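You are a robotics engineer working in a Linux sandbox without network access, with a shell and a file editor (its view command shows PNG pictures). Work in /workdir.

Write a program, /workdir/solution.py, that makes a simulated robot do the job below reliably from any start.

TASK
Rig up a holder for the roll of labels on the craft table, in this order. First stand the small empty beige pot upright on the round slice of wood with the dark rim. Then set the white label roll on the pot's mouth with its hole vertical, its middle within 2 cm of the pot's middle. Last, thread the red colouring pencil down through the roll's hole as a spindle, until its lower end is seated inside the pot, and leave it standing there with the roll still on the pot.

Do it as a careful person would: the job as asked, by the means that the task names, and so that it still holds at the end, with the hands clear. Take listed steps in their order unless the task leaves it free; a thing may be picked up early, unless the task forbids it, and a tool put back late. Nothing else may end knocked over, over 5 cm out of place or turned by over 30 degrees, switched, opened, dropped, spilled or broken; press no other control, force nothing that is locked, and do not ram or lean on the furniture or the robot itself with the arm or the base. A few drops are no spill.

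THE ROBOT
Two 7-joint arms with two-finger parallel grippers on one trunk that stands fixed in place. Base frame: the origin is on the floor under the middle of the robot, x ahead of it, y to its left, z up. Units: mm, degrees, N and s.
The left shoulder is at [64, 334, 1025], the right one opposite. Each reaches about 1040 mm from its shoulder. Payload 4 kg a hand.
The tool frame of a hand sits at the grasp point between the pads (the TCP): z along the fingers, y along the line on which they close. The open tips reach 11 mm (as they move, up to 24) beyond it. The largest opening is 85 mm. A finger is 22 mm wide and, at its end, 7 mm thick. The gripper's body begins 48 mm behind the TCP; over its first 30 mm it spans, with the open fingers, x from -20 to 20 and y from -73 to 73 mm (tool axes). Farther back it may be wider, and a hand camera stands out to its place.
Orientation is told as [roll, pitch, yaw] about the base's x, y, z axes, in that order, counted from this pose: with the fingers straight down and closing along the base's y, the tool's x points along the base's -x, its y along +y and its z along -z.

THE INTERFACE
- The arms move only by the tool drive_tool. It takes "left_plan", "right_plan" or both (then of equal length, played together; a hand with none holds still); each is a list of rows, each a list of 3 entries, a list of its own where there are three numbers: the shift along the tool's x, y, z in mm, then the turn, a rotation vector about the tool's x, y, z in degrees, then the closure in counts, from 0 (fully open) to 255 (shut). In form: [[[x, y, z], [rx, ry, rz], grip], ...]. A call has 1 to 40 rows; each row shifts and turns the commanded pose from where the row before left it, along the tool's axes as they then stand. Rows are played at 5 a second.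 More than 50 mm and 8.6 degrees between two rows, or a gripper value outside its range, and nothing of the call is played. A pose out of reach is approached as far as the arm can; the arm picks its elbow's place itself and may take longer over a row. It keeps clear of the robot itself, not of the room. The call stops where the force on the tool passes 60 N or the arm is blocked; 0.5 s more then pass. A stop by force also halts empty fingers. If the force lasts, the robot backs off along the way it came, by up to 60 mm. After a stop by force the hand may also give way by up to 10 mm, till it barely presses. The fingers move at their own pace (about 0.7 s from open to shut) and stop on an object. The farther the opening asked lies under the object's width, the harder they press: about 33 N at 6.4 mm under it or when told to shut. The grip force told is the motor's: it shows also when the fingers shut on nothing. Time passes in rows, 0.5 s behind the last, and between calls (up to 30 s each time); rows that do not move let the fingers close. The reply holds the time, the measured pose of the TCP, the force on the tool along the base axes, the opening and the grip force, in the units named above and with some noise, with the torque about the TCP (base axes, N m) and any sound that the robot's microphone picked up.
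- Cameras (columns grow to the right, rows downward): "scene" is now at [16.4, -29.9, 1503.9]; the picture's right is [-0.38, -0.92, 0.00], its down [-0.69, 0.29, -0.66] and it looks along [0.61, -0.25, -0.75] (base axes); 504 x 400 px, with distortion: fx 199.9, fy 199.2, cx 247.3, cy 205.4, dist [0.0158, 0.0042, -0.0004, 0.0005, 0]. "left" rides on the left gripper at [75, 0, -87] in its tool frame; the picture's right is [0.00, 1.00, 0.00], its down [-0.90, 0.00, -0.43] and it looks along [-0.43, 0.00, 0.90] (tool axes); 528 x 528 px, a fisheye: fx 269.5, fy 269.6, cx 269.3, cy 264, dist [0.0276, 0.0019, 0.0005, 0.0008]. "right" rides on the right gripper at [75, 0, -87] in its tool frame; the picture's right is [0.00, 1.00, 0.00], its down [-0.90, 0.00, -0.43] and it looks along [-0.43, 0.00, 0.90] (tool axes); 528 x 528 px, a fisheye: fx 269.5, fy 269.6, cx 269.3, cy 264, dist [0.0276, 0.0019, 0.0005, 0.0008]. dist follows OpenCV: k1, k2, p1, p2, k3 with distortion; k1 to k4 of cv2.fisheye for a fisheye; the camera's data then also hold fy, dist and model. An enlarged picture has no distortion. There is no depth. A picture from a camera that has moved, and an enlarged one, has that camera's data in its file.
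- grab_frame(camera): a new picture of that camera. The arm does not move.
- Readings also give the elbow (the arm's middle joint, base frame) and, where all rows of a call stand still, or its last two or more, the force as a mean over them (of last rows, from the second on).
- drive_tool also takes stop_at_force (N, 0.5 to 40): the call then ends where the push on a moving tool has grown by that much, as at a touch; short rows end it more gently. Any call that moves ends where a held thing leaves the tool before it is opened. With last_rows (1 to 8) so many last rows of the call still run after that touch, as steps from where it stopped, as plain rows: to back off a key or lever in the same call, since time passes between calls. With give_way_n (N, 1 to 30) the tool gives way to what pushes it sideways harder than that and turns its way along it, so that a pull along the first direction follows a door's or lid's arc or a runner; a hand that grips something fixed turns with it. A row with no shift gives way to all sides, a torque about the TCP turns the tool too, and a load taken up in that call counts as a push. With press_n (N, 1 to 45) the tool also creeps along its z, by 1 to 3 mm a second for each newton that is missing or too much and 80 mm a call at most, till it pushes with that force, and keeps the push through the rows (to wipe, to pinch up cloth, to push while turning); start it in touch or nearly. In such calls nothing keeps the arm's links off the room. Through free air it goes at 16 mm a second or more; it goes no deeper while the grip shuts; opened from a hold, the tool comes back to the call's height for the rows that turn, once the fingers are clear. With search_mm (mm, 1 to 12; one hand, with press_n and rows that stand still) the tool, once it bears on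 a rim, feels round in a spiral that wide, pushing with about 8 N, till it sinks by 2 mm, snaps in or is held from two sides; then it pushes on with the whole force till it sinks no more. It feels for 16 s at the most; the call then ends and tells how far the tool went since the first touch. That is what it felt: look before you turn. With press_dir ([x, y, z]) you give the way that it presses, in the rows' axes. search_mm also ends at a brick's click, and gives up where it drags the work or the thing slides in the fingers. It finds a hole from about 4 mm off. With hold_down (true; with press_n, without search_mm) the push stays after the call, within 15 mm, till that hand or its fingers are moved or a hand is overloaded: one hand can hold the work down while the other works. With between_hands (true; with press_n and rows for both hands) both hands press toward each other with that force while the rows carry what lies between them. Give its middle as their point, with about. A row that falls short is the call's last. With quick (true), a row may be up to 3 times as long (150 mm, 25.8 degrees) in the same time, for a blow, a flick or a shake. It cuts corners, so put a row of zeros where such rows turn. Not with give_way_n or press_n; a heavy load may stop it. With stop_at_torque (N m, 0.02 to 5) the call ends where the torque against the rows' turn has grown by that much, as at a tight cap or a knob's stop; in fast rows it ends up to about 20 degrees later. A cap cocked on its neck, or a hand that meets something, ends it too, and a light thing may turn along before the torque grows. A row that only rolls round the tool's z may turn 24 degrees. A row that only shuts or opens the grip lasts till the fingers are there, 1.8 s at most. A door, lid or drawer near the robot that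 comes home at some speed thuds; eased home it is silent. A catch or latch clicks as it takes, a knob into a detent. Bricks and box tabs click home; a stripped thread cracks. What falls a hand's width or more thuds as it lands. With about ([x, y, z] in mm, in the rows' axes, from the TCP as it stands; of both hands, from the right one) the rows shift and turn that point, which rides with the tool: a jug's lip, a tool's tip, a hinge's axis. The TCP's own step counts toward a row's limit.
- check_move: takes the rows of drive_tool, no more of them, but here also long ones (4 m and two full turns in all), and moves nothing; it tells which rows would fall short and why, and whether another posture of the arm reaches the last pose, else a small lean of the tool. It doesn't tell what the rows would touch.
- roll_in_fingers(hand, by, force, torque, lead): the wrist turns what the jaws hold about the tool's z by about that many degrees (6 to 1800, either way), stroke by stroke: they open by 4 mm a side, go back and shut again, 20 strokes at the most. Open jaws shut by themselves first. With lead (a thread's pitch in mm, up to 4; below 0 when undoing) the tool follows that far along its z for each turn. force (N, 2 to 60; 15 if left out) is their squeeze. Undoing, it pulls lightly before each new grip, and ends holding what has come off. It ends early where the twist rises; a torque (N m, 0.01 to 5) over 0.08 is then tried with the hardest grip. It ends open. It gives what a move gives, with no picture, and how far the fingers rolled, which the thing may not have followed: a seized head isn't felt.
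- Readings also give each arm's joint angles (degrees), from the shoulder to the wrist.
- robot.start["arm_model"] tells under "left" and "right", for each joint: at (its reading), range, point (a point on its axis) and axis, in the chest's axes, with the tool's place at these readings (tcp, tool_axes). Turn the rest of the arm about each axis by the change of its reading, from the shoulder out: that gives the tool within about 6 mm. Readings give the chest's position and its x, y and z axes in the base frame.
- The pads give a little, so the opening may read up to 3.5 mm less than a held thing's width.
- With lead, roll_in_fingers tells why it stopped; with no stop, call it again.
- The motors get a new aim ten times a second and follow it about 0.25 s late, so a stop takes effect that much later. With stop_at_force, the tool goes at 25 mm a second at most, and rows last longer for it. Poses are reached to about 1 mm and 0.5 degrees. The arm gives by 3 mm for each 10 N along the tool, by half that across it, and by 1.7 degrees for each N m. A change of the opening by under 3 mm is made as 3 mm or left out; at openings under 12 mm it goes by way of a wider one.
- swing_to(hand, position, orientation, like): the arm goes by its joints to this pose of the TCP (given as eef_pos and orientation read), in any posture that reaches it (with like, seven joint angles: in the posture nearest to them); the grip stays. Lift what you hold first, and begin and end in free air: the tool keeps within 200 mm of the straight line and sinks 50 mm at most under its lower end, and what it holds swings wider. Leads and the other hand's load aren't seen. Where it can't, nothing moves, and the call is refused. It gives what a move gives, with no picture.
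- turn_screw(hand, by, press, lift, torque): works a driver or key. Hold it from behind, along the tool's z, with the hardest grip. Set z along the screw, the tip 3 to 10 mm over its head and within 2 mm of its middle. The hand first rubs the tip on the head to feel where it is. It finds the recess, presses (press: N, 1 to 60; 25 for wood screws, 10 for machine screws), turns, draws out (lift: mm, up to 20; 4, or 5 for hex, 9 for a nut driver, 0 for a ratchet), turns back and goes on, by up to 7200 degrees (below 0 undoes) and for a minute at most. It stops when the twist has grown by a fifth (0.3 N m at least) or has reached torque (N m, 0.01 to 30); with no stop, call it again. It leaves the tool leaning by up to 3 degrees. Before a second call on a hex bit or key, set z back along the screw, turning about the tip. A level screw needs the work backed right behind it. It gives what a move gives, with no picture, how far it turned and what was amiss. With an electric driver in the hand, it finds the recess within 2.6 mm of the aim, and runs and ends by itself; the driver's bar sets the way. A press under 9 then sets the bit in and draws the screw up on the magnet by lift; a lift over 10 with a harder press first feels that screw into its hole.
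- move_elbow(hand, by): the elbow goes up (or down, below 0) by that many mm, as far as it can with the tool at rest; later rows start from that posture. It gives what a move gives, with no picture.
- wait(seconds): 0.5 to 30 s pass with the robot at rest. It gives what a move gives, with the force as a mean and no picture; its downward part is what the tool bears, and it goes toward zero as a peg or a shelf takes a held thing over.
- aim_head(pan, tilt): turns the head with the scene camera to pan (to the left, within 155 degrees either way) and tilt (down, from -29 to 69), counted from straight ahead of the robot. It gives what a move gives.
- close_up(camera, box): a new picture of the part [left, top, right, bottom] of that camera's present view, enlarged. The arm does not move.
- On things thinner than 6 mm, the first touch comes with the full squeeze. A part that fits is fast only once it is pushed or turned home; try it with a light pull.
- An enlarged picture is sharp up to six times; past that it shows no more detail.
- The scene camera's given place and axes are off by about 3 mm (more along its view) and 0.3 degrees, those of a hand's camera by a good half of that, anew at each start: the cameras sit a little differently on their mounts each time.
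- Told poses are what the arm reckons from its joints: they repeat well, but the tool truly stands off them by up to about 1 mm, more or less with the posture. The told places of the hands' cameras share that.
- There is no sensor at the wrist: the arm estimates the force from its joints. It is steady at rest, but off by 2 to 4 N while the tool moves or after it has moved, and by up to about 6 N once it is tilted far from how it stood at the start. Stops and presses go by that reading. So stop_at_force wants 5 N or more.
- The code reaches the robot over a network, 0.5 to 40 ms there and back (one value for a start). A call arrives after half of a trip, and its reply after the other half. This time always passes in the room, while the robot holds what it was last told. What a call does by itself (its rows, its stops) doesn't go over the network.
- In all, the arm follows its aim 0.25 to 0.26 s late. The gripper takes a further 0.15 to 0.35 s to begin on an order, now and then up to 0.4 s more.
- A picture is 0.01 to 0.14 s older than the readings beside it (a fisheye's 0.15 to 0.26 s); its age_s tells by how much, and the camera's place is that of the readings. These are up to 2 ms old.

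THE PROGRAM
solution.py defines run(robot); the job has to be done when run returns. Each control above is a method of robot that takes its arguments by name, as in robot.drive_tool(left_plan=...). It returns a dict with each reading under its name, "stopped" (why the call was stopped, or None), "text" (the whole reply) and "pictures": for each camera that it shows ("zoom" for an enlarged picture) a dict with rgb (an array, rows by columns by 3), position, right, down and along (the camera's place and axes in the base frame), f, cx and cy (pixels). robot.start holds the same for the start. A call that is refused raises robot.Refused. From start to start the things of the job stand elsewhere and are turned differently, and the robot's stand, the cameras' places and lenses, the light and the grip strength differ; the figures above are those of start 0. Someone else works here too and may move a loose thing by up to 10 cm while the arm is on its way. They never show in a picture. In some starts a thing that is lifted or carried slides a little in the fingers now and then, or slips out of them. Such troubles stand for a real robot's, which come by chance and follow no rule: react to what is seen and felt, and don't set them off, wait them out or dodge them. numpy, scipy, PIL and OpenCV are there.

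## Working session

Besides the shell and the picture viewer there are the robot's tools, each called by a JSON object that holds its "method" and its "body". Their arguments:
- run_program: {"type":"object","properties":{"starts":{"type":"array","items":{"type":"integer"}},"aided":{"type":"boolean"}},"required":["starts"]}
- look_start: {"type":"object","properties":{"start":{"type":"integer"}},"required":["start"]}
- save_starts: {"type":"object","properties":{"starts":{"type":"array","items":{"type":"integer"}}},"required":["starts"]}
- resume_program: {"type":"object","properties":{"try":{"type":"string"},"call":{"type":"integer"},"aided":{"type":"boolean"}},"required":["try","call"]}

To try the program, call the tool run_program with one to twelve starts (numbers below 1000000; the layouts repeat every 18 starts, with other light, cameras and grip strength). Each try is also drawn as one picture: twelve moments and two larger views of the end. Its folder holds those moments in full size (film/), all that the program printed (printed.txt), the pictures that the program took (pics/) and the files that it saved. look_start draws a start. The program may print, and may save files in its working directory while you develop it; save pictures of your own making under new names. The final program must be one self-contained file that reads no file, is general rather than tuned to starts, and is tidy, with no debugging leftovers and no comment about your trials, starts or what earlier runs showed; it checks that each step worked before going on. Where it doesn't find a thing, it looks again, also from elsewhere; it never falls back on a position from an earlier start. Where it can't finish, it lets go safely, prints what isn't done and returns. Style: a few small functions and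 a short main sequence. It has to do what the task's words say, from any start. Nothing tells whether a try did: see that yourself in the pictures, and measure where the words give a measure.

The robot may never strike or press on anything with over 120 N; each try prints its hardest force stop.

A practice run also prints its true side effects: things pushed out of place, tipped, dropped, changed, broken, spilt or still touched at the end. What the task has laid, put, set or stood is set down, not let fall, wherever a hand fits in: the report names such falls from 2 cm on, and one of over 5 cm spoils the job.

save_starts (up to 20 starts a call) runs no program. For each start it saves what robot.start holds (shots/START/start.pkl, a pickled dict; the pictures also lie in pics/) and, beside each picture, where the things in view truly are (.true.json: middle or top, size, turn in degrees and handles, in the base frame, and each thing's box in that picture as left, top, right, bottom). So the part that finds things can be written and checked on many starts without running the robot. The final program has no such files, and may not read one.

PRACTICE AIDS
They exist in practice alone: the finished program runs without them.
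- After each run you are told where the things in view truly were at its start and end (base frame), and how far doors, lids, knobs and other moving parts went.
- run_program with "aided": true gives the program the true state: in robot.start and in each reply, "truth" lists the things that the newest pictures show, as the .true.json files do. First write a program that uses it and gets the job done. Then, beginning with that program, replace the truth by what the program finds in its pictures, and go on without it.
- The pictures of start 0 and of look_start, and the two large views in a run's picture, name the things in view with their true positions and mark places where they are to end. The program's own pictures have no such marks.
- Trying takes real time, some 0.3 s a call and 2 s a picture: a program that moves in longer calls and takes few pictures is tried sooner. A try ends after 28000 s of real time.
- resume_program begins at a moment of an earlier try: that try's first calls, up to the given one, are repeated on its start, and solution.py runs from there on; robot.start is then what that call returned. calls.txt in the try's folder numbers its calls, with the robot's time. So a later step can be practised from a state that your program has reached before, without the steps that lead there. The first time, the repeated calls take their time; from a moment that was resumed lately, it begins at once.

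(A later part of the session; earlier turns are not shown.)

```bash
cd /workdir && ls && wc -l src.py && sed -n 1,380p src.py
```

```text
__pycache__
build.sh
dbg.py
ed.py
lay.py
lg.sh
motion0.py
off.py
part_motion.py
part_vision.py
pics
runs
sheet.py
shots
sl.py
solution.py
src.py
start0
t1.py
t_cl.py
t_cl2.py
t_cl3.py
t_det.py
t_err.py
t_hull.py
t_pl.py
t_prof.py
t_sweep.py
vis0.py
734 src.py
"""Rig a holder for the label roll: pot on the wood round, roll on the pot, pencil through both.

A pose is (x, y, z, heading, tilt): the fingers close along a level line and lean by tilt from
straight down toward heading, which is also the side of the hand's camera. One hand works while
the other one and the head watch from afar.
"""
from collections import Counter, namedtuple
from itertools import product

import cv2
import numpy as np
from scipy import ndimage
from scipy.spatial import cKDTree
from scipy.spatial.transform import Rotation

TABLE = 860.0
TRAVEL, SWING = TABLE + 200, TABLE + 290
WORK_MIDDLE, WORK_REACH = (660.0, 0.0), 450
UPPER_ARM, FOREARM, WRIST_TO_TCP = 420.8, 314.4, 309.5
FULL_OPENING, FINGER_HALF_WIDTH, FINGER_REACH = 85.0, 11.0, 23.5
PENCIL_RED, PENCIL_POINT, PENCIL_RADIUS, PENCIL_HOLD = 143.0, 15.0, 3.5, 19.0
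POT_FLOOR = 4.0
UP = np.array([0, 0, 1.0])
SPOKES = np.array([[np.cos(a), np.sin(a), 0] for a in np.linspace(0, 2 * np.pi, 36, endpoint=False)])

# Round things are known by their top faces. edge: the radius of the sharpest ring there.
# marks: (colour channel, darker radius, lighter radius, log contrast), the first across that ring.
# plain: two radii of like colour.
Thing = namedtuple("Thing", "name radius height edge marks plain")
ROUND = Thing("wood round", 40, 8, 37, ((1, 39, 34, 0.15), (2, 4, 30, 0.4)), None)
COVERED_ROUND = ROUND._replace(marks=ROUND.marks[:1])
POT = Thing("pot", 28, 80, 25, ((1, 22, 27, 0.4), (0, 12, 27, 0.5)), None)
ROLL = Thing("label roll", 36, 60, 12, ((1, 9, 15, 0.3), (2, 8, 24, 0.4)), (18, 31))
Plan = namedtuple("Plan", "cost hand kind path choices")
POT_TOP = TABLE + ROUND.height + POT.height
ROLL_TOP = POT_TOP + ROLL.height


class Setback(Exception):
    """A step did not go as meant, and the table has to be looked at anew."""


def require(condition, otherwise):
    if not condition:
        raise Setback(otherwise)


# ---------------------------------------------------------------- geometry

def unit(vector):
    return vector / np.linalg.norm(vector)


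def apart(a, b):
    """Level distance."""
    return np.linalg.norm(np.asarray(a)[..., :2] - np.asarray(b)[..., :2], axis=-1)


def at_height(place, z):
    """The point or pose at another height."""
    return np.array([*place[:2], z, *place[3:]], float)


def shifted(pose, by):
    return np.array([*(pose[:3] + by), *pose[3:]])


def axes(pose):
    return Rotation.from_euler("ZY", [pose[-2], -pose[-1]], degrees=True).as_matrix() * [1, -1, -1]


def nearest_turn(angle, near):
    return near + (angle - near + 180) % 360 - 180


def subdivided(path, step, turn):
    """Poses along a path, at most step apart and turn degrees from each other."""
    poses = [path[0]]
    for a, b in zip(path, path[1:]):
        count = 1 + int(max(np.linalg.norm(b[:3] - a[:3]) / step, np.hypot(*(b[3:] - a[3:])) / turn))
        poses.extend(np.linspace(a, b, count + 1)[1:])
    return poses


def level_grid(centre, reach, step):
    offsets = np.arange(-reach, reach + step / 2, step)
    return centre + np.stack(np.meshgrid(offsets, offsets, [0], indexing="ij"), -1)[:, :, 0]


# ---------------------------------------------------------------- seeing

def project(view, points):
    """Pixels of base points, and whether the gripper and the lens mount leave them in sight."""
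    frame = np.array([view["right"], view["down"], view["along"]])
    x, y, z = np.moveaxis((points - view["position"]) @ frame.T, -1, 0)
    r = np.hypot(x, y) + 1e-9
    angle = np.arctan2(r, z)
    t = angle if view.get("model") == "fisheye" else r / np.maximum(z, 1e-3)
    k = view.get("dist", (0, 0))
    scale = t * (1 + k[0] * t**2 + k[1] * t**4) / r
    pixels = np.stack([view["cx"] + view["f"] * scale * x, view["cy"] + view.get("fy", view["f"]) * scale * y], -1)
    across, down = angle * x / r, angle * y / r
    past_fingers = (down < 0.09) | ((abs(across) < 0.29) & (down < 0.55))
    return pixels - 0.5, (angle < 1.05) & (past_fingers | (view["camera"] == "scene"))


def sample(view, points, image=None):
    """The picture's values at a grid of base points, and which of these it shows."""
    image = view["rgb"] if image is None else image
    pixels, seen = project(view, points)
    seen &= ((pixels >= 1) & (pixels < np.array(image.shape[1::-1]) - 2)).all(-1)
    return cv2.remap(image.astype(np.float32), pixels.astype(np.float32), None, cv2.INTER_LINEAR), seen


def likeness(view, thing, grid, step):
    """For each grid point, how well the thing's marks show all round it (1 at best, nan if unseen)."""
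    colour, seen = sample(view, grid)
    shade = np.where(seen[..., None], np.log(colour + 25), np.nan)

    def ring(channel, radius):
        moves = [np.float32([[1, 0, -y], [0, 1, -x]]) for x, y, _ in SPOKES[::2] * radius / step]
        return np.array([cv2.warpAffine(shade[..., channel], move, seen.shape, borderValue=np.nan) for move in moves])

    scores = [np.clip((ring(channel, light) - ring(channel, dark)) / contrast, -1, 1).mean(0)
              for channel, dark, light, contrast in thing.marks]
    if thing.plain:
        face = np.concatenate([ring(2, radius) for radius in thing.plain])
        scores.append(1.2 - 8 * np.minimum(abs(face - np.median(face, axis=0)), 0.2).mean(0))
    return np.min(scores, axis=0)


def fit_ring(view, thing, top):
    """Middle and seeming radius of the thing's sharpest ring near top in one picture, or None."""
    radii = thing.edge + np.arange(-7, 7.1, 0.2)
    sign = np.sign(thing.marks[0][2] - thing.marks[0][1])
    basis = np.column_stack([SPOKES[:, :2], np.ones(len(SPOKES))])
    for _ in range(3):
        colour, _ = sample(view, top + SPOKES[:, None] * radii[:, None])
        slope = sign * ndimage.gaussian_filter1d(colour[..., 1], 3, order=1, axis=1)
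        found = radii[slope.argmax(1)] - thing.edge
        sharp = slope.max(1) > 0.8
        weights = sharp * 1.0
        for slack in (4, 2, 1, 1, 0.7, 0.7):
            fit = np.linalg.lstsq(basis * weights[:, None], found * weights, rcond=None)[0]
            misses = found - basis @ fit
            weights = sharp / (1 + (misses / slack) ** 2)
        top = top + [fit[0], fit[1], 0]
    return (top, thing.edge + fit[2]) if np.mean(sharp & (abs(misses) < 1.2)) > 0.5 else None


def find(thing, views, centre, reach):
    """The middle of the thing's top face, sought within reach of centre and at its height, or None."""
    step, enough = 2.0, min(2, len(views))
    grid = level_grid(centre, reach + 42, step)
    scores = np.array([likeness(view, thing, grid, step) for view in views])
    eased = [cv2.dilate(np.fmax(score, 0), np.ones((7, 7), np.uint8)) for score in scores]
    seen = np.isfinite(scores)
    agreed = (eased * seen).sum(0) / np.maximum(seen.sum(0), enough)
    while agreed.max() > 0.45:
        nearby = apart(grid, grid[np.unravel_index(agreed.argmax(), agreed.shape)]) < 16
        rings = [(fit_ring(view, thing, grid[nearby][score[nearby].argmax()]), view["position"])
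                 for view, score in zip(views, np.fmax(scores, 0)) if score[nearby].max() > 0.4]
        good = [(ring[0], np.linalg.norm(ring[0] - eye) ** -2) for ring, eye in rings
                if ring and abs(ring[1] - thing.edge) < 2]
        if len(good) >= enough:
            return np.average([top for top, _ in good], axis=0, weights=[weight for _, weight in good])
        agreed[nearby] = 0
    return None


def redness(colour):
    r, g, b = np.moveaxis(colour.astype(np.float32), -1, 0)
    return (r - 2 * g + b > 0.3 * r + 10) & (r > 1.4 * b)


def find_pencil(views, centre, reach):
    """The ends of the pencil's red part where it lies on the table, or None."""
    grid = level_grid(at_height(centre, TABLE + PENCIL_RADIUS), reach, max(0.5, reach / 350))
    for view in views:
        labels, _ = ndimage.label(redness(sample(view, grid)[0]), np.ones((3, 3)))
        for index in np.flatnonzero(np.bincount(labels.ravel())[1:] > 60) + 1:
            points = grid[labels == index]
            spread, directions = np.linalg.eigh(np.cov(points.T))
            along = (points - points.mean(0)) @ directions[:, 2]
            if spread[1] < 4.5**2 and abs(np.ptp(along) - PENCIL_RED) < 12:
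                return points.mean(0) + np.outer([along.min(), along.max()], directions[:, 2])
    return None


def pointedness(view, end, other):
    """How strongly a wooden point stands out from the table beyond this end of the red part."""
    out = unit(end - other)
    strip = end + np.arange(-6, 6.1, 0.5)[:, None, None] * np.cross(out, UP) + np.arange(4, 11, 0.5)[:, None] * out
    return np.ptp(np.log(sample(view, strip)[0][..., 2] + 25).mean(1))


def bare_table(view, grid):
    """Mask of the pixels that have the colour of the table top."""
    colour, seen = sample(view, grid)
    usual = np.median(colour[seen & (apart(grid, WORK_MIDDLE) < WORK_REACH / 2)], axis=0)
    r, g, b = np.moveaxis(np.log((cv2.GaussianBlur(view["rgb"], (0, 0), 0.7) + 20.0) / (usual + 20)), -1, 0)
    return (abs(r - g - 0.3 * (g - b)) < 0.07) & (abs(g - b) < 0.23) & (g > -0.3)


def map_clutter(views):
    """Points that fill the space on the table behind which the views show no bare table."""
    grid = level_grid(at_height(WORK_MIDDLE, TABLE), WORK_REACH, 5.0)
    masks = [bare_table(view, grid) for view in views]
    heights = np.arange(0, 170, 10)
    free = np.zeros((len(heights), *grid.shape[:2]), int)
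    for (layer, height), (view, mask) in product(zip(free, heights), zip(views, masks)):
        bare, seen = sample(view, grid + height * UP, mask)
        layer += seen & (bare > 0.8)
    labels, _ = ndimage.label(ndimage.binary_opening(free[0] >= 3, iterations=2))
    top = np.argwhere(labels == np.bincount(labels[labels > 0]).argmax())
    table = cv2.fillConvexPoly(np.zeros(labels.shape, np.uint8), cv2.convexHull(top[:, ::-1].astype(np.int32)), 1)
    layer, row, column = np.nonzero(np.cumprod(free < 2, axis=0) * ndimage.binary_erosion(table, iterations=4))
    return grid[row, column] + heights[layer, None] * UP


# ---------------------------------------------------------------- the hands

class Hand:
    def __init__(self, robot, name):
        self.robot, self.name, self.side = robot, name, 1 if name == "left" else -1
        mount = robot.start["arm_model"][name]["point"][0]
        self.shoulder = robot.start["chest position"] + at_height(mount, 0)
        self.post = np.array([450, 470 * self.side, TABLE + 360, -60 * self.side, 58])
        self.closure, self.trail = 0, []
        self.read(robot.start)

    def bearing(self, point):
        return np.degrees(np.arctan2(point[1] - self.shoulder[1], point[0] - self.shoulder[0]))

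    def read(self, reply):
        """Take in the readings, with the heading unwound as the wrist is; give why the call stopped."""
        place, joints = reply[self.name + "_eef_pos"], reply[self.name + "_joint angles"]
        turn = Rotation.from_euler("xyz", reply[self.name + "_orientation"], degrees=True)
        self.axes = a = turn.as_matrix() * [-1, 1, -1]
        twist = self.bearing(place) - self.side * (joints[4] + joints[6])
        heading = nearest_turn(np.degrees(np.arctan2(a[0, 1], -a[1, 1])), twist)
        self.pose = np.array([*place, heading, np.degrees(np.arctan2(a[2, 0], -a[2, 2]))])
        self.width = reply[self.name + "_grip_width"]
        self.holds = self.width > 3 and reply[self.name + "_finger_force"] > 3
        return reply["stopped"]

    def posture(self, pose):
        """Joint angles for a pose, with the elbow up and somewhat outward."""
        tool, s = axes(pose), self.side
        span = pose[:3] - WRIST_TO_TCP * tool[:, 2] - self.shoulder
        bend = np.arccos(np.clip((span @ span - UPPER_ARM**2 - FOREARM**2) / (2 * UPPER_ARM * FOREARM), -1, 1))
        rise = np.arctan2(FOREARM * np.sin(bend), UPPER_ARM + FOREARM * np.cos(bend))
        line = [np.arctan2(span[1], span[0]), np.arccos(unit(span)[2]), -0.5 * s]
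        upper = Rotation.from_euler("ZYZ", line) * Rotation.from_euler("Y", -rise)
        wrist = (upper * Rotation.from_euler("Y", bend)).inv() * Rotation.from_matrix(tool * [-1, -1, 1])
        return np.degrees([*upper.as_euler("ZYZ"), bend, *wrist.as_euler("ZYZ")]) * [-s, 1, s, 1, s, 1, s]

    def strain(self, pose):
        """0 for an easy pose, 1 near the end of the elbow's or the wrist's travel."""
        joints = self.posture(pose)
        return max(0, (36 - joints[3]) / 18, (joints[3] - 122) / 18, (joints[5] - 98) / 16, (abs(joints[6]) - 160) / 15)

    def raised(self, pose, z):
        """The pose at height z, leant and drawn toward the shoulder as far as the arm needs."""
        pose, inward = at_height(pose, z), unit(at_height(self.shoulder - pose[:3], 0))
        for _ in range(30):
            joints = self.posture(pose)
            if joints[5] < 98 and joints[3] > 34:
                break
            pose[:3] += 10 * inward
            pose[4] += 3 * (joints[5] > 98) * np.cos(np.radians(pose[3] - self.bearing(pose)))
        return pose

    def rows(self, poses):
        at, frame, rows = self.pose[:3], self.axes, []
        for pose in poses:
            turn = Rotation.from_matrix(frame.T @ axes(pose)).as_rotvec(degrees=True)
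            rows.append([(frame.T @ (pose[:3] - at)).tolist(), turn.tolist(), self.closure])
            at, frame = pose[:3], axes(pose)
        return {self.name + "_plan": rows}

    def get_ready(self, path):
        """Swing to above the path's start; give whether all of the path is in reach from there."""
        self.swing(self.raised(path[0], SWING))
        poses = subdivided([self.pose, *path], 400, 40)
        return "fall short" not in self.robot.check_move(**self.rows(poses[1:]))["text"]

    def move(self, goal, step=40.0, **options):
        """Go straight to the goal, easing in and out, and come to rest; give why it stopped, or None."""
        self.trail.append(self.pose)
        way = goal - self.pose
        count = int(np.ceil(1.5 * max(np.linalg.norm(way[:3]) / step, np.hypot(*way[3:]) / 7, 0.5)))
        share = np.minimum(np.arange(1, count + 2) / count, 1)
        poses = self.pose + np.outer(share**2 * (3 - 2 * share), way)
        for first in range(0, len(poses), 40):
            stopped = self.read(self.robot.drive_tool(**self.rows(poses[first:first + 40]), **options))
            if stopped:
                return stopped
        return None

    def follow(self, *path, step=40.0, **options):
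        for pose in path:
            stopped = self.move(pose, step, **options)
            require(not stopped, f"the {self.name} hand was stopped: {stopped}")
            require(np.linalg.norm(self.pose[:3] - pose[:3]) < 8, f"the {self.name} hand fell short")

    def feel_down(self, z):
        """Sink gently to height z or to a touch; give whether it touched."""
        return bool(self.move(at_height(self.pose, z), 1.2, stop_at_force=6))

    def swing(self, pose):
        turn = Rotation.from_matrix(axes(pose) * [-1, 1, -1]).as_euler("xyz", degrees=True)
        self.read(self.robot.swing_to(hand=self.name, position=pose[:3].tolist(), orientation=turn.tolist(),
                                      like=self.posture(pose).tolist()))

    def grip(self, opening):
        self.closure, self.trail = int(np.clip(round(255 * (1 - opening / FULL_OPENING)), 0, 255)), []
        self.read(self.robot.drive_tool(**{self.name + "_plan": [[[0, 0, 0], [0, 0, 0], self.closure]]}))

    def set_down(self):
        """Lower the held thing right here until it is borne, and let go."""
        self.feel_down(self.trail[0][2] - 2 if self.trail else self.pose[2])
        self.grip(self.width + 20)

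    def park(self):
        """Take back what is held the way it came, leave upward, and take the post for watching the table."""
        if self.holds:
            for pose in self.trail[:0:-1]:
                self.move(pose, 15)
            self.set_down()
        if np.linalg.norm(self.pose - self.post) > 5:
            if self.pose[2] < SWING - 20:
                self.move(self.raised(self.pose, min(self.pose[2] + 70, SWING)), 20)
                self.move(self.raised(self.pose, SWING))
            if self.closure:
                self.grip(FULL_OPENING)
            self.swing(self.post)


def hand_balls(opening):
    """Balls (x, y, z, radius) in the tool frame that cover fingers, gripper, cameras and wrist."""
    finger = [(opening / 2 + 4, 8, 11), (opening / 2 + 9, -15, 14), (opening / 4 + 35, -42, 18), (50, -68, 20)]
    trunk = [(0, 0, -z, radius) for z, radius in ((70, 28), (105, 40), (150, 47), (200, 47), (255, 50), (310, 55))]
    return np.array([(0, side * y, z, radius) for side in (1, -1) for y, z, radius in finger]
                    + trunk + [(65, 0, -90, 28), (50, 0, -165, 40)])


def cost(hand, path, balls, obstacles):
    """How hard a path is on the arm, and how near it brings the balls to the obstacles."""
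    centres = [pose[:3] + balls[:, :3] @ axes(pose).T for pose in subdivided(path, 25, 15)]
    gaps = obstacles.query(centres, distance_upper_bound=90)[0].min(0) - balls[:, 3]
    return 2 * max(map(hand.strain, path)) ** 3 + np.sum(np.maximum(1 - gaps / 25, 0) ** 3)


# ---------------------------------------------------------------- the table as a whole

class Bench:
    """The robot's hands and cameras, and where the things were last seen."""

    def __init__(self, robot):
        self.robot = robot
        self.hands = [Hand(robot, "left"), Hand(robot, "right")]
        self.tops, self.pencil, self.tried = {}, None, Counter()
        for hand in self.hands:
            hand.park()
        robot.aim_head(pan=0, tilt=46)
        self.posts = [self.snap(camera) for camera in ("scene", "left", "right")]

    def snap(self, camera):
        return dict(self.robot.grab_frame(camera=camera)["pictures"][camera], camera=camera)

    def watch(self, centre, reach, busy=None):
        """Enlarged views of the space round centre from the head and from the hands that are not busy."""
        views = []
        for post in self.posts:
            if busy is None or post["camera"] != busy.name:
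                pixels, _ = project(post, centre + reach * np.vstack([SPOKES, UP * 0.7, UP * -0.7]))
                box = np.clip([pixels.min(0), pixels.max(0)], 0, post["rgb"].shape[1::-1]).astype(int).ravel()
                reply = self.robot.close_up(camera=post["camera"], box=box.tolist())
                views.append(dict(reply["pictures"]["zoom"], camera=post["camera"]))
```

```bash
cd /workdir && sed -n 380,800p src.py
```

```text
                views.append(dict(reply["pictures"]["zoom"], camera=post["camera"]))
        return views

    def overfly(self):
        """Views of the table from above, by both hands."""
        views = []
        for hand in self.hands:
            for x in (400, 640):
                hand.swing(np.array([x, 130 * hand.side, TABLE + 310, -15 * hand.side, 20]))
                views.append(self.snap(hand.name))
            hand.park()
        return views

    def take_stock(self, thorough):
        """Find the things; give how many of the job's three steps are done."""
        views = self.watch(at_height(WORK_MIDDLE, TABLE + 30), WORK_REACH) + (self.overfly() if thorough else [])
        self.tops, self.pencil = {}, find_pencil(views, WORK_MIDDLE, WORK_REACH)

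        def seek(thing, z, near=WORK_MIDDLE, reach=WORK_REACH):
            top = find(thing, views, at_height(near, z), reach)
            if top is not None:
                self.tops[thing.name] = top
            return top is not None

        stacked = seek(ROLL, ROLL_TOP)
        if stacked:
            self.tops[POT.name] = at_height(self.tops[ROLL.name], POT_TOP)
        else:
            require(seek(ROLL, TABLE + ROLL.height), "the label roll is not to be seen upright")
            require(seek(POT, TABLE + POT.height + ROUND.height / 2), "the pot is not to be seen upright")
        pot = self.tops[POT.name]
        require(seek(COVERED_ROUND, TABLE + ROUND.height, pot, 50) or seek(ROUND, TABLE + ROUND.height),
                "the wood round is not to be seen")
        offset = apart(pot, self.tops[ROUND.name])
        pot[2] = POT_TOP if offset < ROUND.radius else TABLE + POT.height
        if thorough:
            self.clutter = self.without_things(map_clutter(views))
        if stacked:
            return 3 if self.pencil is None and is_threaded(self) else 2
        return int(offset < ROUND.radius - POT.radius)

    def without_things(self, points):
        for thing in (ROUND, POT, ROLL):
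            points = points[apart(points, self.tops[thing.name]) > thing.radius + 22]
        if self.pencil is not None:
            line = np.linspace(*self.pencil, 30)
            points = points[apart(points[:, None], line).min(1) > 14]
        return points

    def choose(self, plans, otherwise):
        """Make ready for the cheapest plan in reach, rather one not yet tried; give its hand and choices."""
        def price(plan):
            return plan.cost + 0.2 * self.tried[plan.hand, plan.kind[0]] + 0.2 * self.tried[plan.hand, plan.kind]

        for plan in sorted(plans, key=price)[:6]:
            self.tried.update([(plan.hand, plan.kind[0]), (plan.hand, plan.kind)])
            if plan.hand.get_ready(plan.path):
                return plan.hand, plan.choices
            plan.hand.park()
        raise Setback(otherwise)

    def obstacles(self, but=None):
        """The clutter and the walls of the round things, save the one in hand."""
        walls = [self.tops[thing.name] + thing.radius * SPOKES - depth * UP
                 for thing in (ROUND, POT, ROLL) if thing != but for depth in range(0, thing.height, 6)]
        return cKDTree(np.vstack([self.clutter, *walls]))


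# ---------------------------------------------------------------- stacking pot and roll

def holding(top, stance):
    """The pose that holds a round thing a little under its top; stance is (heading, tilt)."""
    return np.array([*(top - 22 * UP - 3 * axes(stance)[:, 2]), *stance])


def backed_off(pose, rise):
    """The pose moved up and, if it leans far, back too, so that its camera keeps the place in sight."""
    way = axes((pose[3], max(0, pose[4] - 30)))[:, 2]
    return shifted(pose, rise * way / way[2])


def way_down(hand, pose):
    """From the travelling height, by way of a stop just over the thing, to the pose that holds it."""
    return [hand.raised(backed_off(pose, TRAVEL - pose[2]), TRAVEL), backed_off(pose, 55), pose]


def best_stance(hand, top, tilt, obstacles):
    """Cost and stance of the best way down to a thing with this top."""
    options = []
    for offset in range(-75, 76, 15):
        stance = (hand.bearing(top) + offset, tilt)
        path = way_down(hand, holding(top, stance))
        options.append((cost(hand, path, hand_balls(FULL_OPENING), obstacles) + (offset / 150) ** 2, stance))
    return min(options)


def carry_route(hand, thing, start, end, obstacles):
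    """The lowest clear route for a held thing: up, to just short of its support, and over that."""
    rim = (start[:3] + (22 - thing.height) * UP + 3 * axes(start)[:, 2] + thing.radius * SPOKES[::4] - start[:3])
    balls = np.vstack([hand_balls(2 * thing.radius), np.column_stack([rim @ axes(start), np.zeros(len(rim))])])
    short = end + (start - end) * min(1, 105 / max(apart(start, end), 1))
    routes = []
    for lift in (25, 60, 105, 160):
        low = max(TABLE + thing.height - 22 + lift, start[2] + 5)
        high = max(low, end[2] + 17)
        route = [at_height(start, low), at_height(short, low), at_height(short, high), at_height(end, high)]
        routes.append((cost(hand, route, balls, obstacles) + lift / 300, route))
    return min(routes, key=lambda option: option[0])[1]


def plan_stacking(bench, thing, support, obstacles):
    """The hand and its stances for taking the thing and for setting it on the support."""
    top, goal = bench.tops[thing.name], bench.tops[support.name] + thing.height * UP
    plans = []
    for hand, tilt in product(bench.hands, range(20, 71, 10)):
        (pick_cost, pick), (place_cost, place) = (best_stance(hand, at, tilt, obstacles) for at in (top, goal))
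        to_pick, to_place = way_down(hand, holding(top, pick)), way_down(hand, holding(goal, place))
        plans.append(Plan(pick_cost + place_cost + ((tilt - 40) / 100) ** 2, hand, (thing.name, tilt),
                          [to_place[0], *to_pick, to_pick[1], *to_place[1:]], (pick, place)))
    return bench.choose(plans, f"no hand can bring the {thing.name} to the {support.name}")


def look_closely(bench, hand, thing, top):
    """The thing's top as the working hand's camera sees it, if it is still about where it was."""
    found = find(thing, [bench.snap(hand.name)], top, 20)
    require(found is not None and apart(found, top) < 20, f"the {thing.name} is no longer where it was")
    return found


def top_in_hand(bench, hand, thing):
    """From the TCP to the top of the thing between the fingers (nan if unseen); its seeming size tells how far."""
    view = bench.snap(hand.name)
    top, radius = fit_ring(view, thing, hand.pose[:3] + 22 * UP + 3 * hand.axes[:, 2]) or (np.nan, np.nan)
    return view["position"] + (top - view["position"]) * thing.edge / radius - hand.pose[:3]


def pick_up(bench, hand, thing, stance):
    """Grip the thing; give how its top then lies from the TCP."""
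    top = bench.tops[thing.name]
    for stop in range(2):
        hand.follow(way_down(hand, holding(top, stance))[stop])
        top = look_closely(bench, hand, thing, top)
    hand.follow(backed_off(holding(top, stance), 50))
    hand.follow(holding(top, stance), step=5, stop_at_force=8)
    grasp = top_in_hand(bench, hand, thing)
    require(apart(hand.pose[:3] + grasp, top) < 5, f"the {thing.name} is no longer where it was")
    hand.grip(2 * thing.radius - 7)
    require(hand.holds, f"the fingers missed the {thing.name}")
    return grasp


def carry(bench, hand, thing, grasp, stages):
    """Go from stage to stage while the thing keeps its place in the fingers; give how it lies in them."""
    for pose in stages:
        hand.follow(pose, step=25)
        lie = top_in_hand(bench, hand, thing)
        if not np.linalg.norm(lie - grasp) < 9:
            hand.set_down()
            raise Setback(f"the {thing.name} slid in the fingers")
    return lie


def stack(bench, thing, support):
    obstacles = bench.obstacles(but=thing)
    hand, (pick, place) = plan_stacking(bench, thing, support, obstacles)
    hand.follow(way_down(hand, holding(bench.tops[support.name] + thing.height * UP, place))[0])
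    seat = look_closely(bench, hand, support, bench.tops[support.name])
    grasp = pick_up(bench, hand, thing, pick)
    end = holding(seat + thing.height * UP, place)
    *way, over = carry_route(hand, thing, hand.pose, end, obstacles)
    carry(bench, hand, thing, grasp, subdivided([hand.pose, *way], 65, 30)[1:])
    sightings = (find(support, [view], seat, 12) for view in [bench.snap(hand.name), *bench.watch(seat, 70, hand)])
    require(any(seen is not None and apart(seen, seat) < 10 for seen in sightings),
            f"the {support.name} is no longer where it was")
    end[:2] = (seat - carry(bench, hand, thing, grasp, [over]))[:2]
    hand.follow(shifted(end, 10 * UP), step=5, stop_at_force=8)
    require(hand.feel_down(end[2] - 8), f"nothing bears the {thing.name}")
    hand.grip(FULL_OPENING)
    hand.follow(backed_off(hand.pose, 55), step=15)


# ---------------------------------------------------------------- threading the pencil

def pencil_ends(red_ends, end):
    """The end to hold and the free one, given the red part's ends, the blunt one first.

    Of a held point only the base counts, so that the fingers get enough of the shaft.
    """
    ends = red_ends + np.outer([0, 5 if end else PENCIL_POINT], unit(red_ends[1] - red_ends[0]))
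    return ends[end], ends[1 - end]


def pinching(held, free, tilt, near):
    """The pose that pinches the lying pencil at its held end, with the camera beyond that end."""
    out = unit(held - free)
    stance = (nearest_turn(np.degrees(np.arctan2(out[1], out[0])), near), tilt)
    tool = axes(stance)
    tip = held - PENCIL_HOLD * out + FINGER_HALF_WIDTH * tool[:, 0]
    tip[2] = TABLE + FINGER_HALF_WIDTH * abs(tool[2, 0])
    return np.array([*(tip - FINGER_REACH * tool[:, 2]), *stance])


def bringing(tip, place, stance):
    """The pose that has the point tip of the tool frame at place."""
    return np.array([*(place - axes(stance) @ tip), *stance])


def in_tool_frame(pinch, point):
    """Where a point of the lying pencil is in the tool frame, once the fingers have centred it."""
    return (point - pinch[:3]) @ axes(pinch) * [1, 0, 1]


def pencil_route(hand, pinch, tip, hole, offset):
    """From the pinch up, round and upright to over the hole, and down to the pot's floor."""
    stance = (hand.bearing(hole) + offset, pinch[4] + 90)
    over = bringing(tip, hole + 22 * UP, stance)
    turning = hand.raised(np.array([*(pinch + over)[:3] / 2, stance[0], 35]), SWING)
    seated = bringing(tip, at_height(hole, TABLE + ROUND.height + POT_FLOOR), stance)
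    return [hand.raised(pinch, pinch[2] + 60), hand.raised(pinch, TRAVEL), turning, over, seated]


def looking_at(hand, top):
    return hand.raised(holding(top, (hand.bearing(top), 35)), top[2] + 85)


def plan_threading(bench, red_ends):
    """The hand, the end to hold (0 or 1), its pinch and its stance over the hole."""
    obstacles, clutter = bench.obstacles(), cKDTree(bench.clutter)
    hole, balls, plans = bench.tops[ROLL.name], hand_balls(20), []
    for hand, end, tilt in product(bench.hands, (0, 1), (0, -10, -20, 6, 12)):
        held, free = pencil_ends(red_ends, end)
        pinch = pinching(held, free, tilt, hand.bearing(held) - 25 * hand.side)
        tip = in_tool_frame(pinch, free)
        routes = {offset: pencil_route(hand, pinch, tip, hole, offset) for offset in range(-60, 61, 15)}
        last_cost, offset = min((cost(hand, route[3:], balls, clutter) + (offset / 150) ** 2, offset)
                                for offset, route in routes.items())
        route = routes[offset]
        first_cost = cost(hand, [pinch, *route[:3]], balls, obstacles)
        awkward = 0.8 * end + (tilt / 30) ** 2 + max(tilt, 0) / 40
        plans.append(Plan(first_cost + last_cost + awkward, hand, (end, tilt),
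                          [looking_at(hand, hole), route[1], route[0], pinch, *route], (end, pinch, offset)))
    return bench.choose(plans, "no hand can bring the pencil to the roll")


def pinch_pencil(bench, hand, red_ends, end, pinch):
    """Take the pencil by one end; give that end and the free one in the tool frame."""
    for z in (TRAVEL, pinch[2] + 60):
        hand.follow(hand.raised(pinch, z))
        seen = find_pencil([bench.snap(hand.name)], red_ends.mean(0), 110)
        require(seen is not None and apart(seen.mean(0), red_ends.mean(0)) < 20, "the pencil is no longer where it was")
        red_ends = seen if apart(seen[0], red_ends[0]) < apart(seen[1], red_ends[0]) else seen[::-1]
        held, free = pencil_ends(red_ends, end)
        pinch = pinching(held, free, pinch[4], pinch[3])
    hand.grip(24)
    hand.follow(shifted(pinch, 25 * UP))
    hand.follow(shifted(pinch, 5 * UP), step=5, stop_at_force=8)
    hand.feel_down(pinch[2] - 3)
    hand.move(shifted(hand.pose, 1.5 * UP))
    hand.grip(0)
    require(4 < hand.width < 10, "the fingers missed the pencil")
    return in_tool_frame(hand.pose, held), in_tool_frame(hand.pose, free)


def views_on_hole(bench, hole, busy):
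    """Views from afar, each shifted so that it shows the roll's hole at hole."""
    views = []
    for view in bench.watch(hole + 65 * UP, 125, busy):
        seen = find(ROLL, [view], hole, 14)
        if seen is not None:
            views.append(dict(view, position=view["position"] + hole - seen))
    return views


def hanging_line(views, grip, frame, length):
    """Upper and lower end of the red line that hangs from about grip, in about the plane of the pads."""
    grid = np.meshgrid(np.arange(-6, 7, 2), np.arange(-45, 46), np.arange(-8, 9), indexing="ij")
    top, foot, aside = (offsets.reshape(-1, 1) for offsets in grid)
    ahead = np.cross(UP, frame[:, 1])
    upper = grip + aside * frame[:, 1] + top * ahead
    lower = upper + (foot - top) * ahead - length * UP
    points = upper[:, None] + np.linspace(0.25, 0.85, 25)[:, None] * (lower - upper)[:, None]
    red = [sample(view, points, cv2.GaussianBlur(redness(view["rgb"]) * 1.0, (0, 0), 5))[0].mean(1) for view in views]
    best = np.argmax(sum(red) - 4e-4 * (aside**2 + top**2 + foot**2 / 20)[:, 0])
    require(any(share[best] > 0.5 for share in red), "the pencil is not to be seen over the roll")
    return upper[best], lower[best]


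def aim_pencil(bench, hand, hole, held, tip):
    """Bring the pencil upright over the hole; give where its lower end then is."""
    for _ in range(4):
        views = views_on_hole(bench, hole, hand)
        require(views, "the label roll is no longer where it was")
        upper, lower = hanging_line(views, hand.pose[:3] + hand.axes @ held, hand.axes, np.linalg.norm(tip - held))
        lean = np.degrees(np.arcsin(unit(lower - upper) @ np.cross(UP, hand.axes[:, 1])))
        if apart(lower, hole) < 2.5 and abs(lean) < 2:
            return lower
        stance = (hand.pose[3], hand.pose[4] - lean)
        hand.follow(bringing((lower - hand.pose[:3]) @ hand.axes, hole + 22 * UP, stance), step=10)
    raise Setback("the pencil does not stay over the hole")


def thread(bench):
    require(bench.pencil is not None, "the red pencil is not to be seen")
    views = bench.watch(bench.pencil.mean(0), 110)
    rods = [(view, find_pencil([view], bench.pencil.mean(0), 110)) for view in views]
    way = bench.pencil[1] - bench.pencil[0]
    vote = sum(np.sign((rod[1] - rod[0]) @ way) * (pointedness(view, *rod[::-1]) - pointedness(view, *rod))
               for view, rod in rods if rod is not None)
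    red_ends = bench.pencil if vote > 0 else bench.pencil[::-1]
    hand, (end, pinch, offset) = plan_threading(bench, red_ends)
    hand.follow(looking_at(hand, bench.tops[ROLL.name]))
    hole = look_closely(bench, hand, ROLL, bench.tops[ROLL.name])
    held, tip = pinch_pencil(bench, hand, red_ends, end, pinch)
    hand.follow(*pencil_route(hand, hand.pose, tip, hole, offset)[:-1], step=25)
    low = aim_pencil(bench, hand, hole, held, tip)
    entered = hand.pose[2] - (low[2] - hole[2]) - 10
    seated = hand.pose[2] - (low[2] - TABLE - ROUND.height - POT_FLOOR)
    lowest = ROLL_TOP + 2 + FINGER_HALF_WIDTH + max(-FINGER_REACH * hand.axes[2, 2], 20 * hand.axes[2, 2])
    hand.follow(at_height(hand.pose, entered), step=2, stop_at_force=6)
    hand.follow(at_height(hand.pose, max(seated, lowest) + 8), step=5, stop_at_force=6)
    hand.feel_down(max(seated - 3, lowest))
    hand.grip(35)
    hand.follow(shifted(hand.pose, 45 * UP), step=8)


def is_threaded(bench):
    hole = bench.tops[ROLL.name]
    views = bench.watch(hole, 70)
    return sum(redness(sample(view, level_grid(hole, 16, 1.0))[0]).sum() > 20 for view in views) >= 2


STEPS = {"stand the pot on the wood round": lambda bench: stack(bench, POT, ROUND),
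         "set the label roll on the pot": lambda bench: stack(bench, ROLL, POT),
         "thread the red pencil through the roll": thread}


def run(robot):
    bench = Bench(robot)
    to_do, unsure, setbacks = list(STEPS), True, Counter()
    for _ in range(15):
        try:
            to_do = list(STEPS)[bench.take_stock(thorough=unsure):]
            if not to_do:
                break
            STEPS[to_do[0]](bench)
            unsure = False
        except (Setback, robot.Refused) as setback:
            print("Setback:", setback)
            setbacks[str(setback)] += 1
            unsure = True
        for hand in bench.hands:
            hand.park()
        if max(setbacks.values(), default=0) > 3:
            break
    print("Not done: " + "; ".join(to_do) if to_do else "The holder is rigged.")
```

```bash
cd /workdir && ls runs | tail -30; cat dbg.py; cat lg.sh; cat ed.py; cat off.py
```

```text
003_start0
003_start1
003_start2
004_start3
004_start7
005_start0
006_start0
007_start0
008_start0
009_start1
010_start1
010_start12
010_start13
010_start2
010_start3
010_start4
010_start5
010_start9
011_start10
011_start11
011_start14
011_start15
011_start16
011_start17
011_start18
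011_start4
011_start5
011_start6
011_start7
011_start8


# ================= development logging (not part of the final program)
import functools, pickle, traceback
_LOG = open("log.txt", "w")
_S = {"t": 0, "truth": {}}
def _r(x):
    if isinstance(x, np.ndarray): return np.round(x, 1).tolist()
    if isinstance(x, (float, np.floating)): return round(float(x), 1)
    if isinstance(x, Thing): return x.name
    if isinstance(x, Plan): return [round(float(x.cost), 2), x.hand.name[0], x.kind]
    if isinstance(x, Hand): return x.name
    if isinstance(x, (list, tuple)): return [_r(v) for v in x]
    if isinstance(x, dict): return x.get("camera", "dict")
    if isinstance(x, (Bench, cKDTree)): return "."
    if isinstance(x, Plan): return [round(float(x.cost), 2), x.hand.name[0], x.kind]
    return x
def _log(*a): print(f"[{_S['t']:6.1f}]", *a, file=_LOG, flush=True)
def _wrap(name, args=True):
    f = globals()[name]
    @functools.wraps(f)
    def g(*a, **k):
        out = f(*a, **k)
        _log(name, _r(a) if args else "", "->", _r(out))
        return out
    globals()[name] = g
for _n in _WRAPPED if "_WRAPPED" in globals() else "find find_pencil plan_stacking plan_threading top_in_hand hanging_line aim_pencil is_threaded".split():
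    if _n in globals(): _wrap(_n)
_choose = Bench.choose
def _ch(self, plans, otherwise):
    _log("plans", _r(sorted(plans, key=lambda p: p.cost)[:4])); return _choose(self, plans, otherwise)
Bench.choose = _ch
_print = print
def print(*a, **k):
    if not k: _log("PRINT", *a)
    _print(*a, **k)
class _Proxy:
    def __init__(s, robot): s._r = robot; s.start = robot.start; s.Refused = robot.Refused; s.n = 0
    def __getattr__(s, name):
        f = getattr(s._r, name)
        def g(**k):
            s.n += 1
            try: r = f(**k)
            except Exception as e:
                _log(f"#{s.n}", name, "REFUSED", e); raise
            _S["t"] = r.get("time", _S["t"])
            h = k.get("hand") or ("left" if "left_plan" in k else "right" if "right_plan" in k else None)
            if name == "check_move": _log(f"#{s.n}", name, h, r["text"][:260])
            elif h:
                opts = {a: b for a, b in k.items() if a in ("stop_at_force",)}
                extra = [l for l in r["text"].split("\n") if "sound" in l or "hear" in l or "micro" in l]
                _log(f"#{s.n}", name, h[0], r[h + "_eef_pos"], r[h + "_orientation"], "q", [round(q) for q in r[h + "_joint angles"]], "F", r[h + "_wrist_force"], "w", r[h + "_grip_width"], r[h + "_finger_force"], opts or "", r["stopped"] or "", extra or "")
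            else: _log(f"#{s.n}", name, k)
            seen = set()
            for t in r.get("truth") or []:
                if t["name"] in ("stir stick pot", "wood round", "label roll") or (t["name"] == "colouring pencil" and t["name"] not in seen):
                    seen.add(t["name"]); v = (t["centre"], t.get("yaw"), t.get("tilt"), t.get("foot_top_z"))
                    if _S["truth"].get(t["name"]) != v:
                        _S["truth"][t["name"]] = v; _log("      TRUE", t["name"], *v)
            return r
        return g
_run = run
def run(robot):
    try: _run(_Proxy(robot))
    except Exception:
        _log(traceback.format_exc()); raise
#!/bin/sh
# compact log view: lg.sh run [from [to]]
sed -n "${2:-1},${3:-9999}p" runs/$1/log.txt | sed "s/\['scene', 'left', 'right', 'left', 'left', 'right', 'right'\]/7v/; s/drive_tool/dr/; s/\.0\b//g; s/{'stop_at_force': /{sf/" | grep -v "close_up\|grab_frame\|swing_to . \[4[045][0-9]\|swing_to . \[399\|swing_to . \[6[34][09][.0-9]*, -\?1[23]\|dr . \[6[34][09][.0-9]*, -\?1[23]" | cut -c1-${W:-190}
s=open('src.py').read()
def rep(a,b,new):
    global s
    assert s.count(a)==1,(a,s.count(a))
    i=s.index(a); j=s.index(b,i) if b else len(s)
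    s=s[:i]+new+s[j:]
def sub(a,b):
    global s
    assert s.count(a)==1,(a,s.count(a))
    s=s.replace(a,b)
def save(): open('src.py','w').write(s)
import glob,json,pickle,sys,re,time
exec(open('src.py').read())
def load(f,camera=None):
    p=json.load(open(f.replace('.png','.json')))
    p={k:(np.array(v) if isinstance(v,list) else v) for k,v in p.items()}
    p['rgb']=cv2.imread(f)[...,::-1].copy()
    pos=p['position']
    p['camera']='scene' if pos[2]>1450 else 'hand'
    return p
def pics(run): return sorted(f for f in glob.glob(f'runs/{run}/pics/*.png'))
def hmap(C,scale=3):
    H=np.zeros((181,181))
    for p in C: 
        i,j=int((p[0]-210)/5+.5),int((p[1]+450)/5+.5); H[i,j]=max(H[i,j],p[2]-850)
    return cv2.resize(cv2.applyColorMap((H*255/180).astype(np.uint8),cv2.COLORMAP_TURBO)[::-1,::-1],None,fx=scale,fy=scale,interpolation=0)
class Fake:
    def __init__(s,start): s.start=pickle.load(open(f'shots/{start%18}/start.pkl','rb'))
def bench_from(start,files):
    b=Bench.__new__(Bench); b.robot=Fake(start); b.hands=[Hand(b.robot,'left'),Hand(b.robot,'right')]; b.tried=Counter()
    views=[load(f) for f in files]
    b.watch=lambda *a,**k: views[:3]; b.overfly=lambda: views[3:]
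    b.choose=lambda plans,o: sorted(plans,key=lambda p:p.cost)
    return b
```

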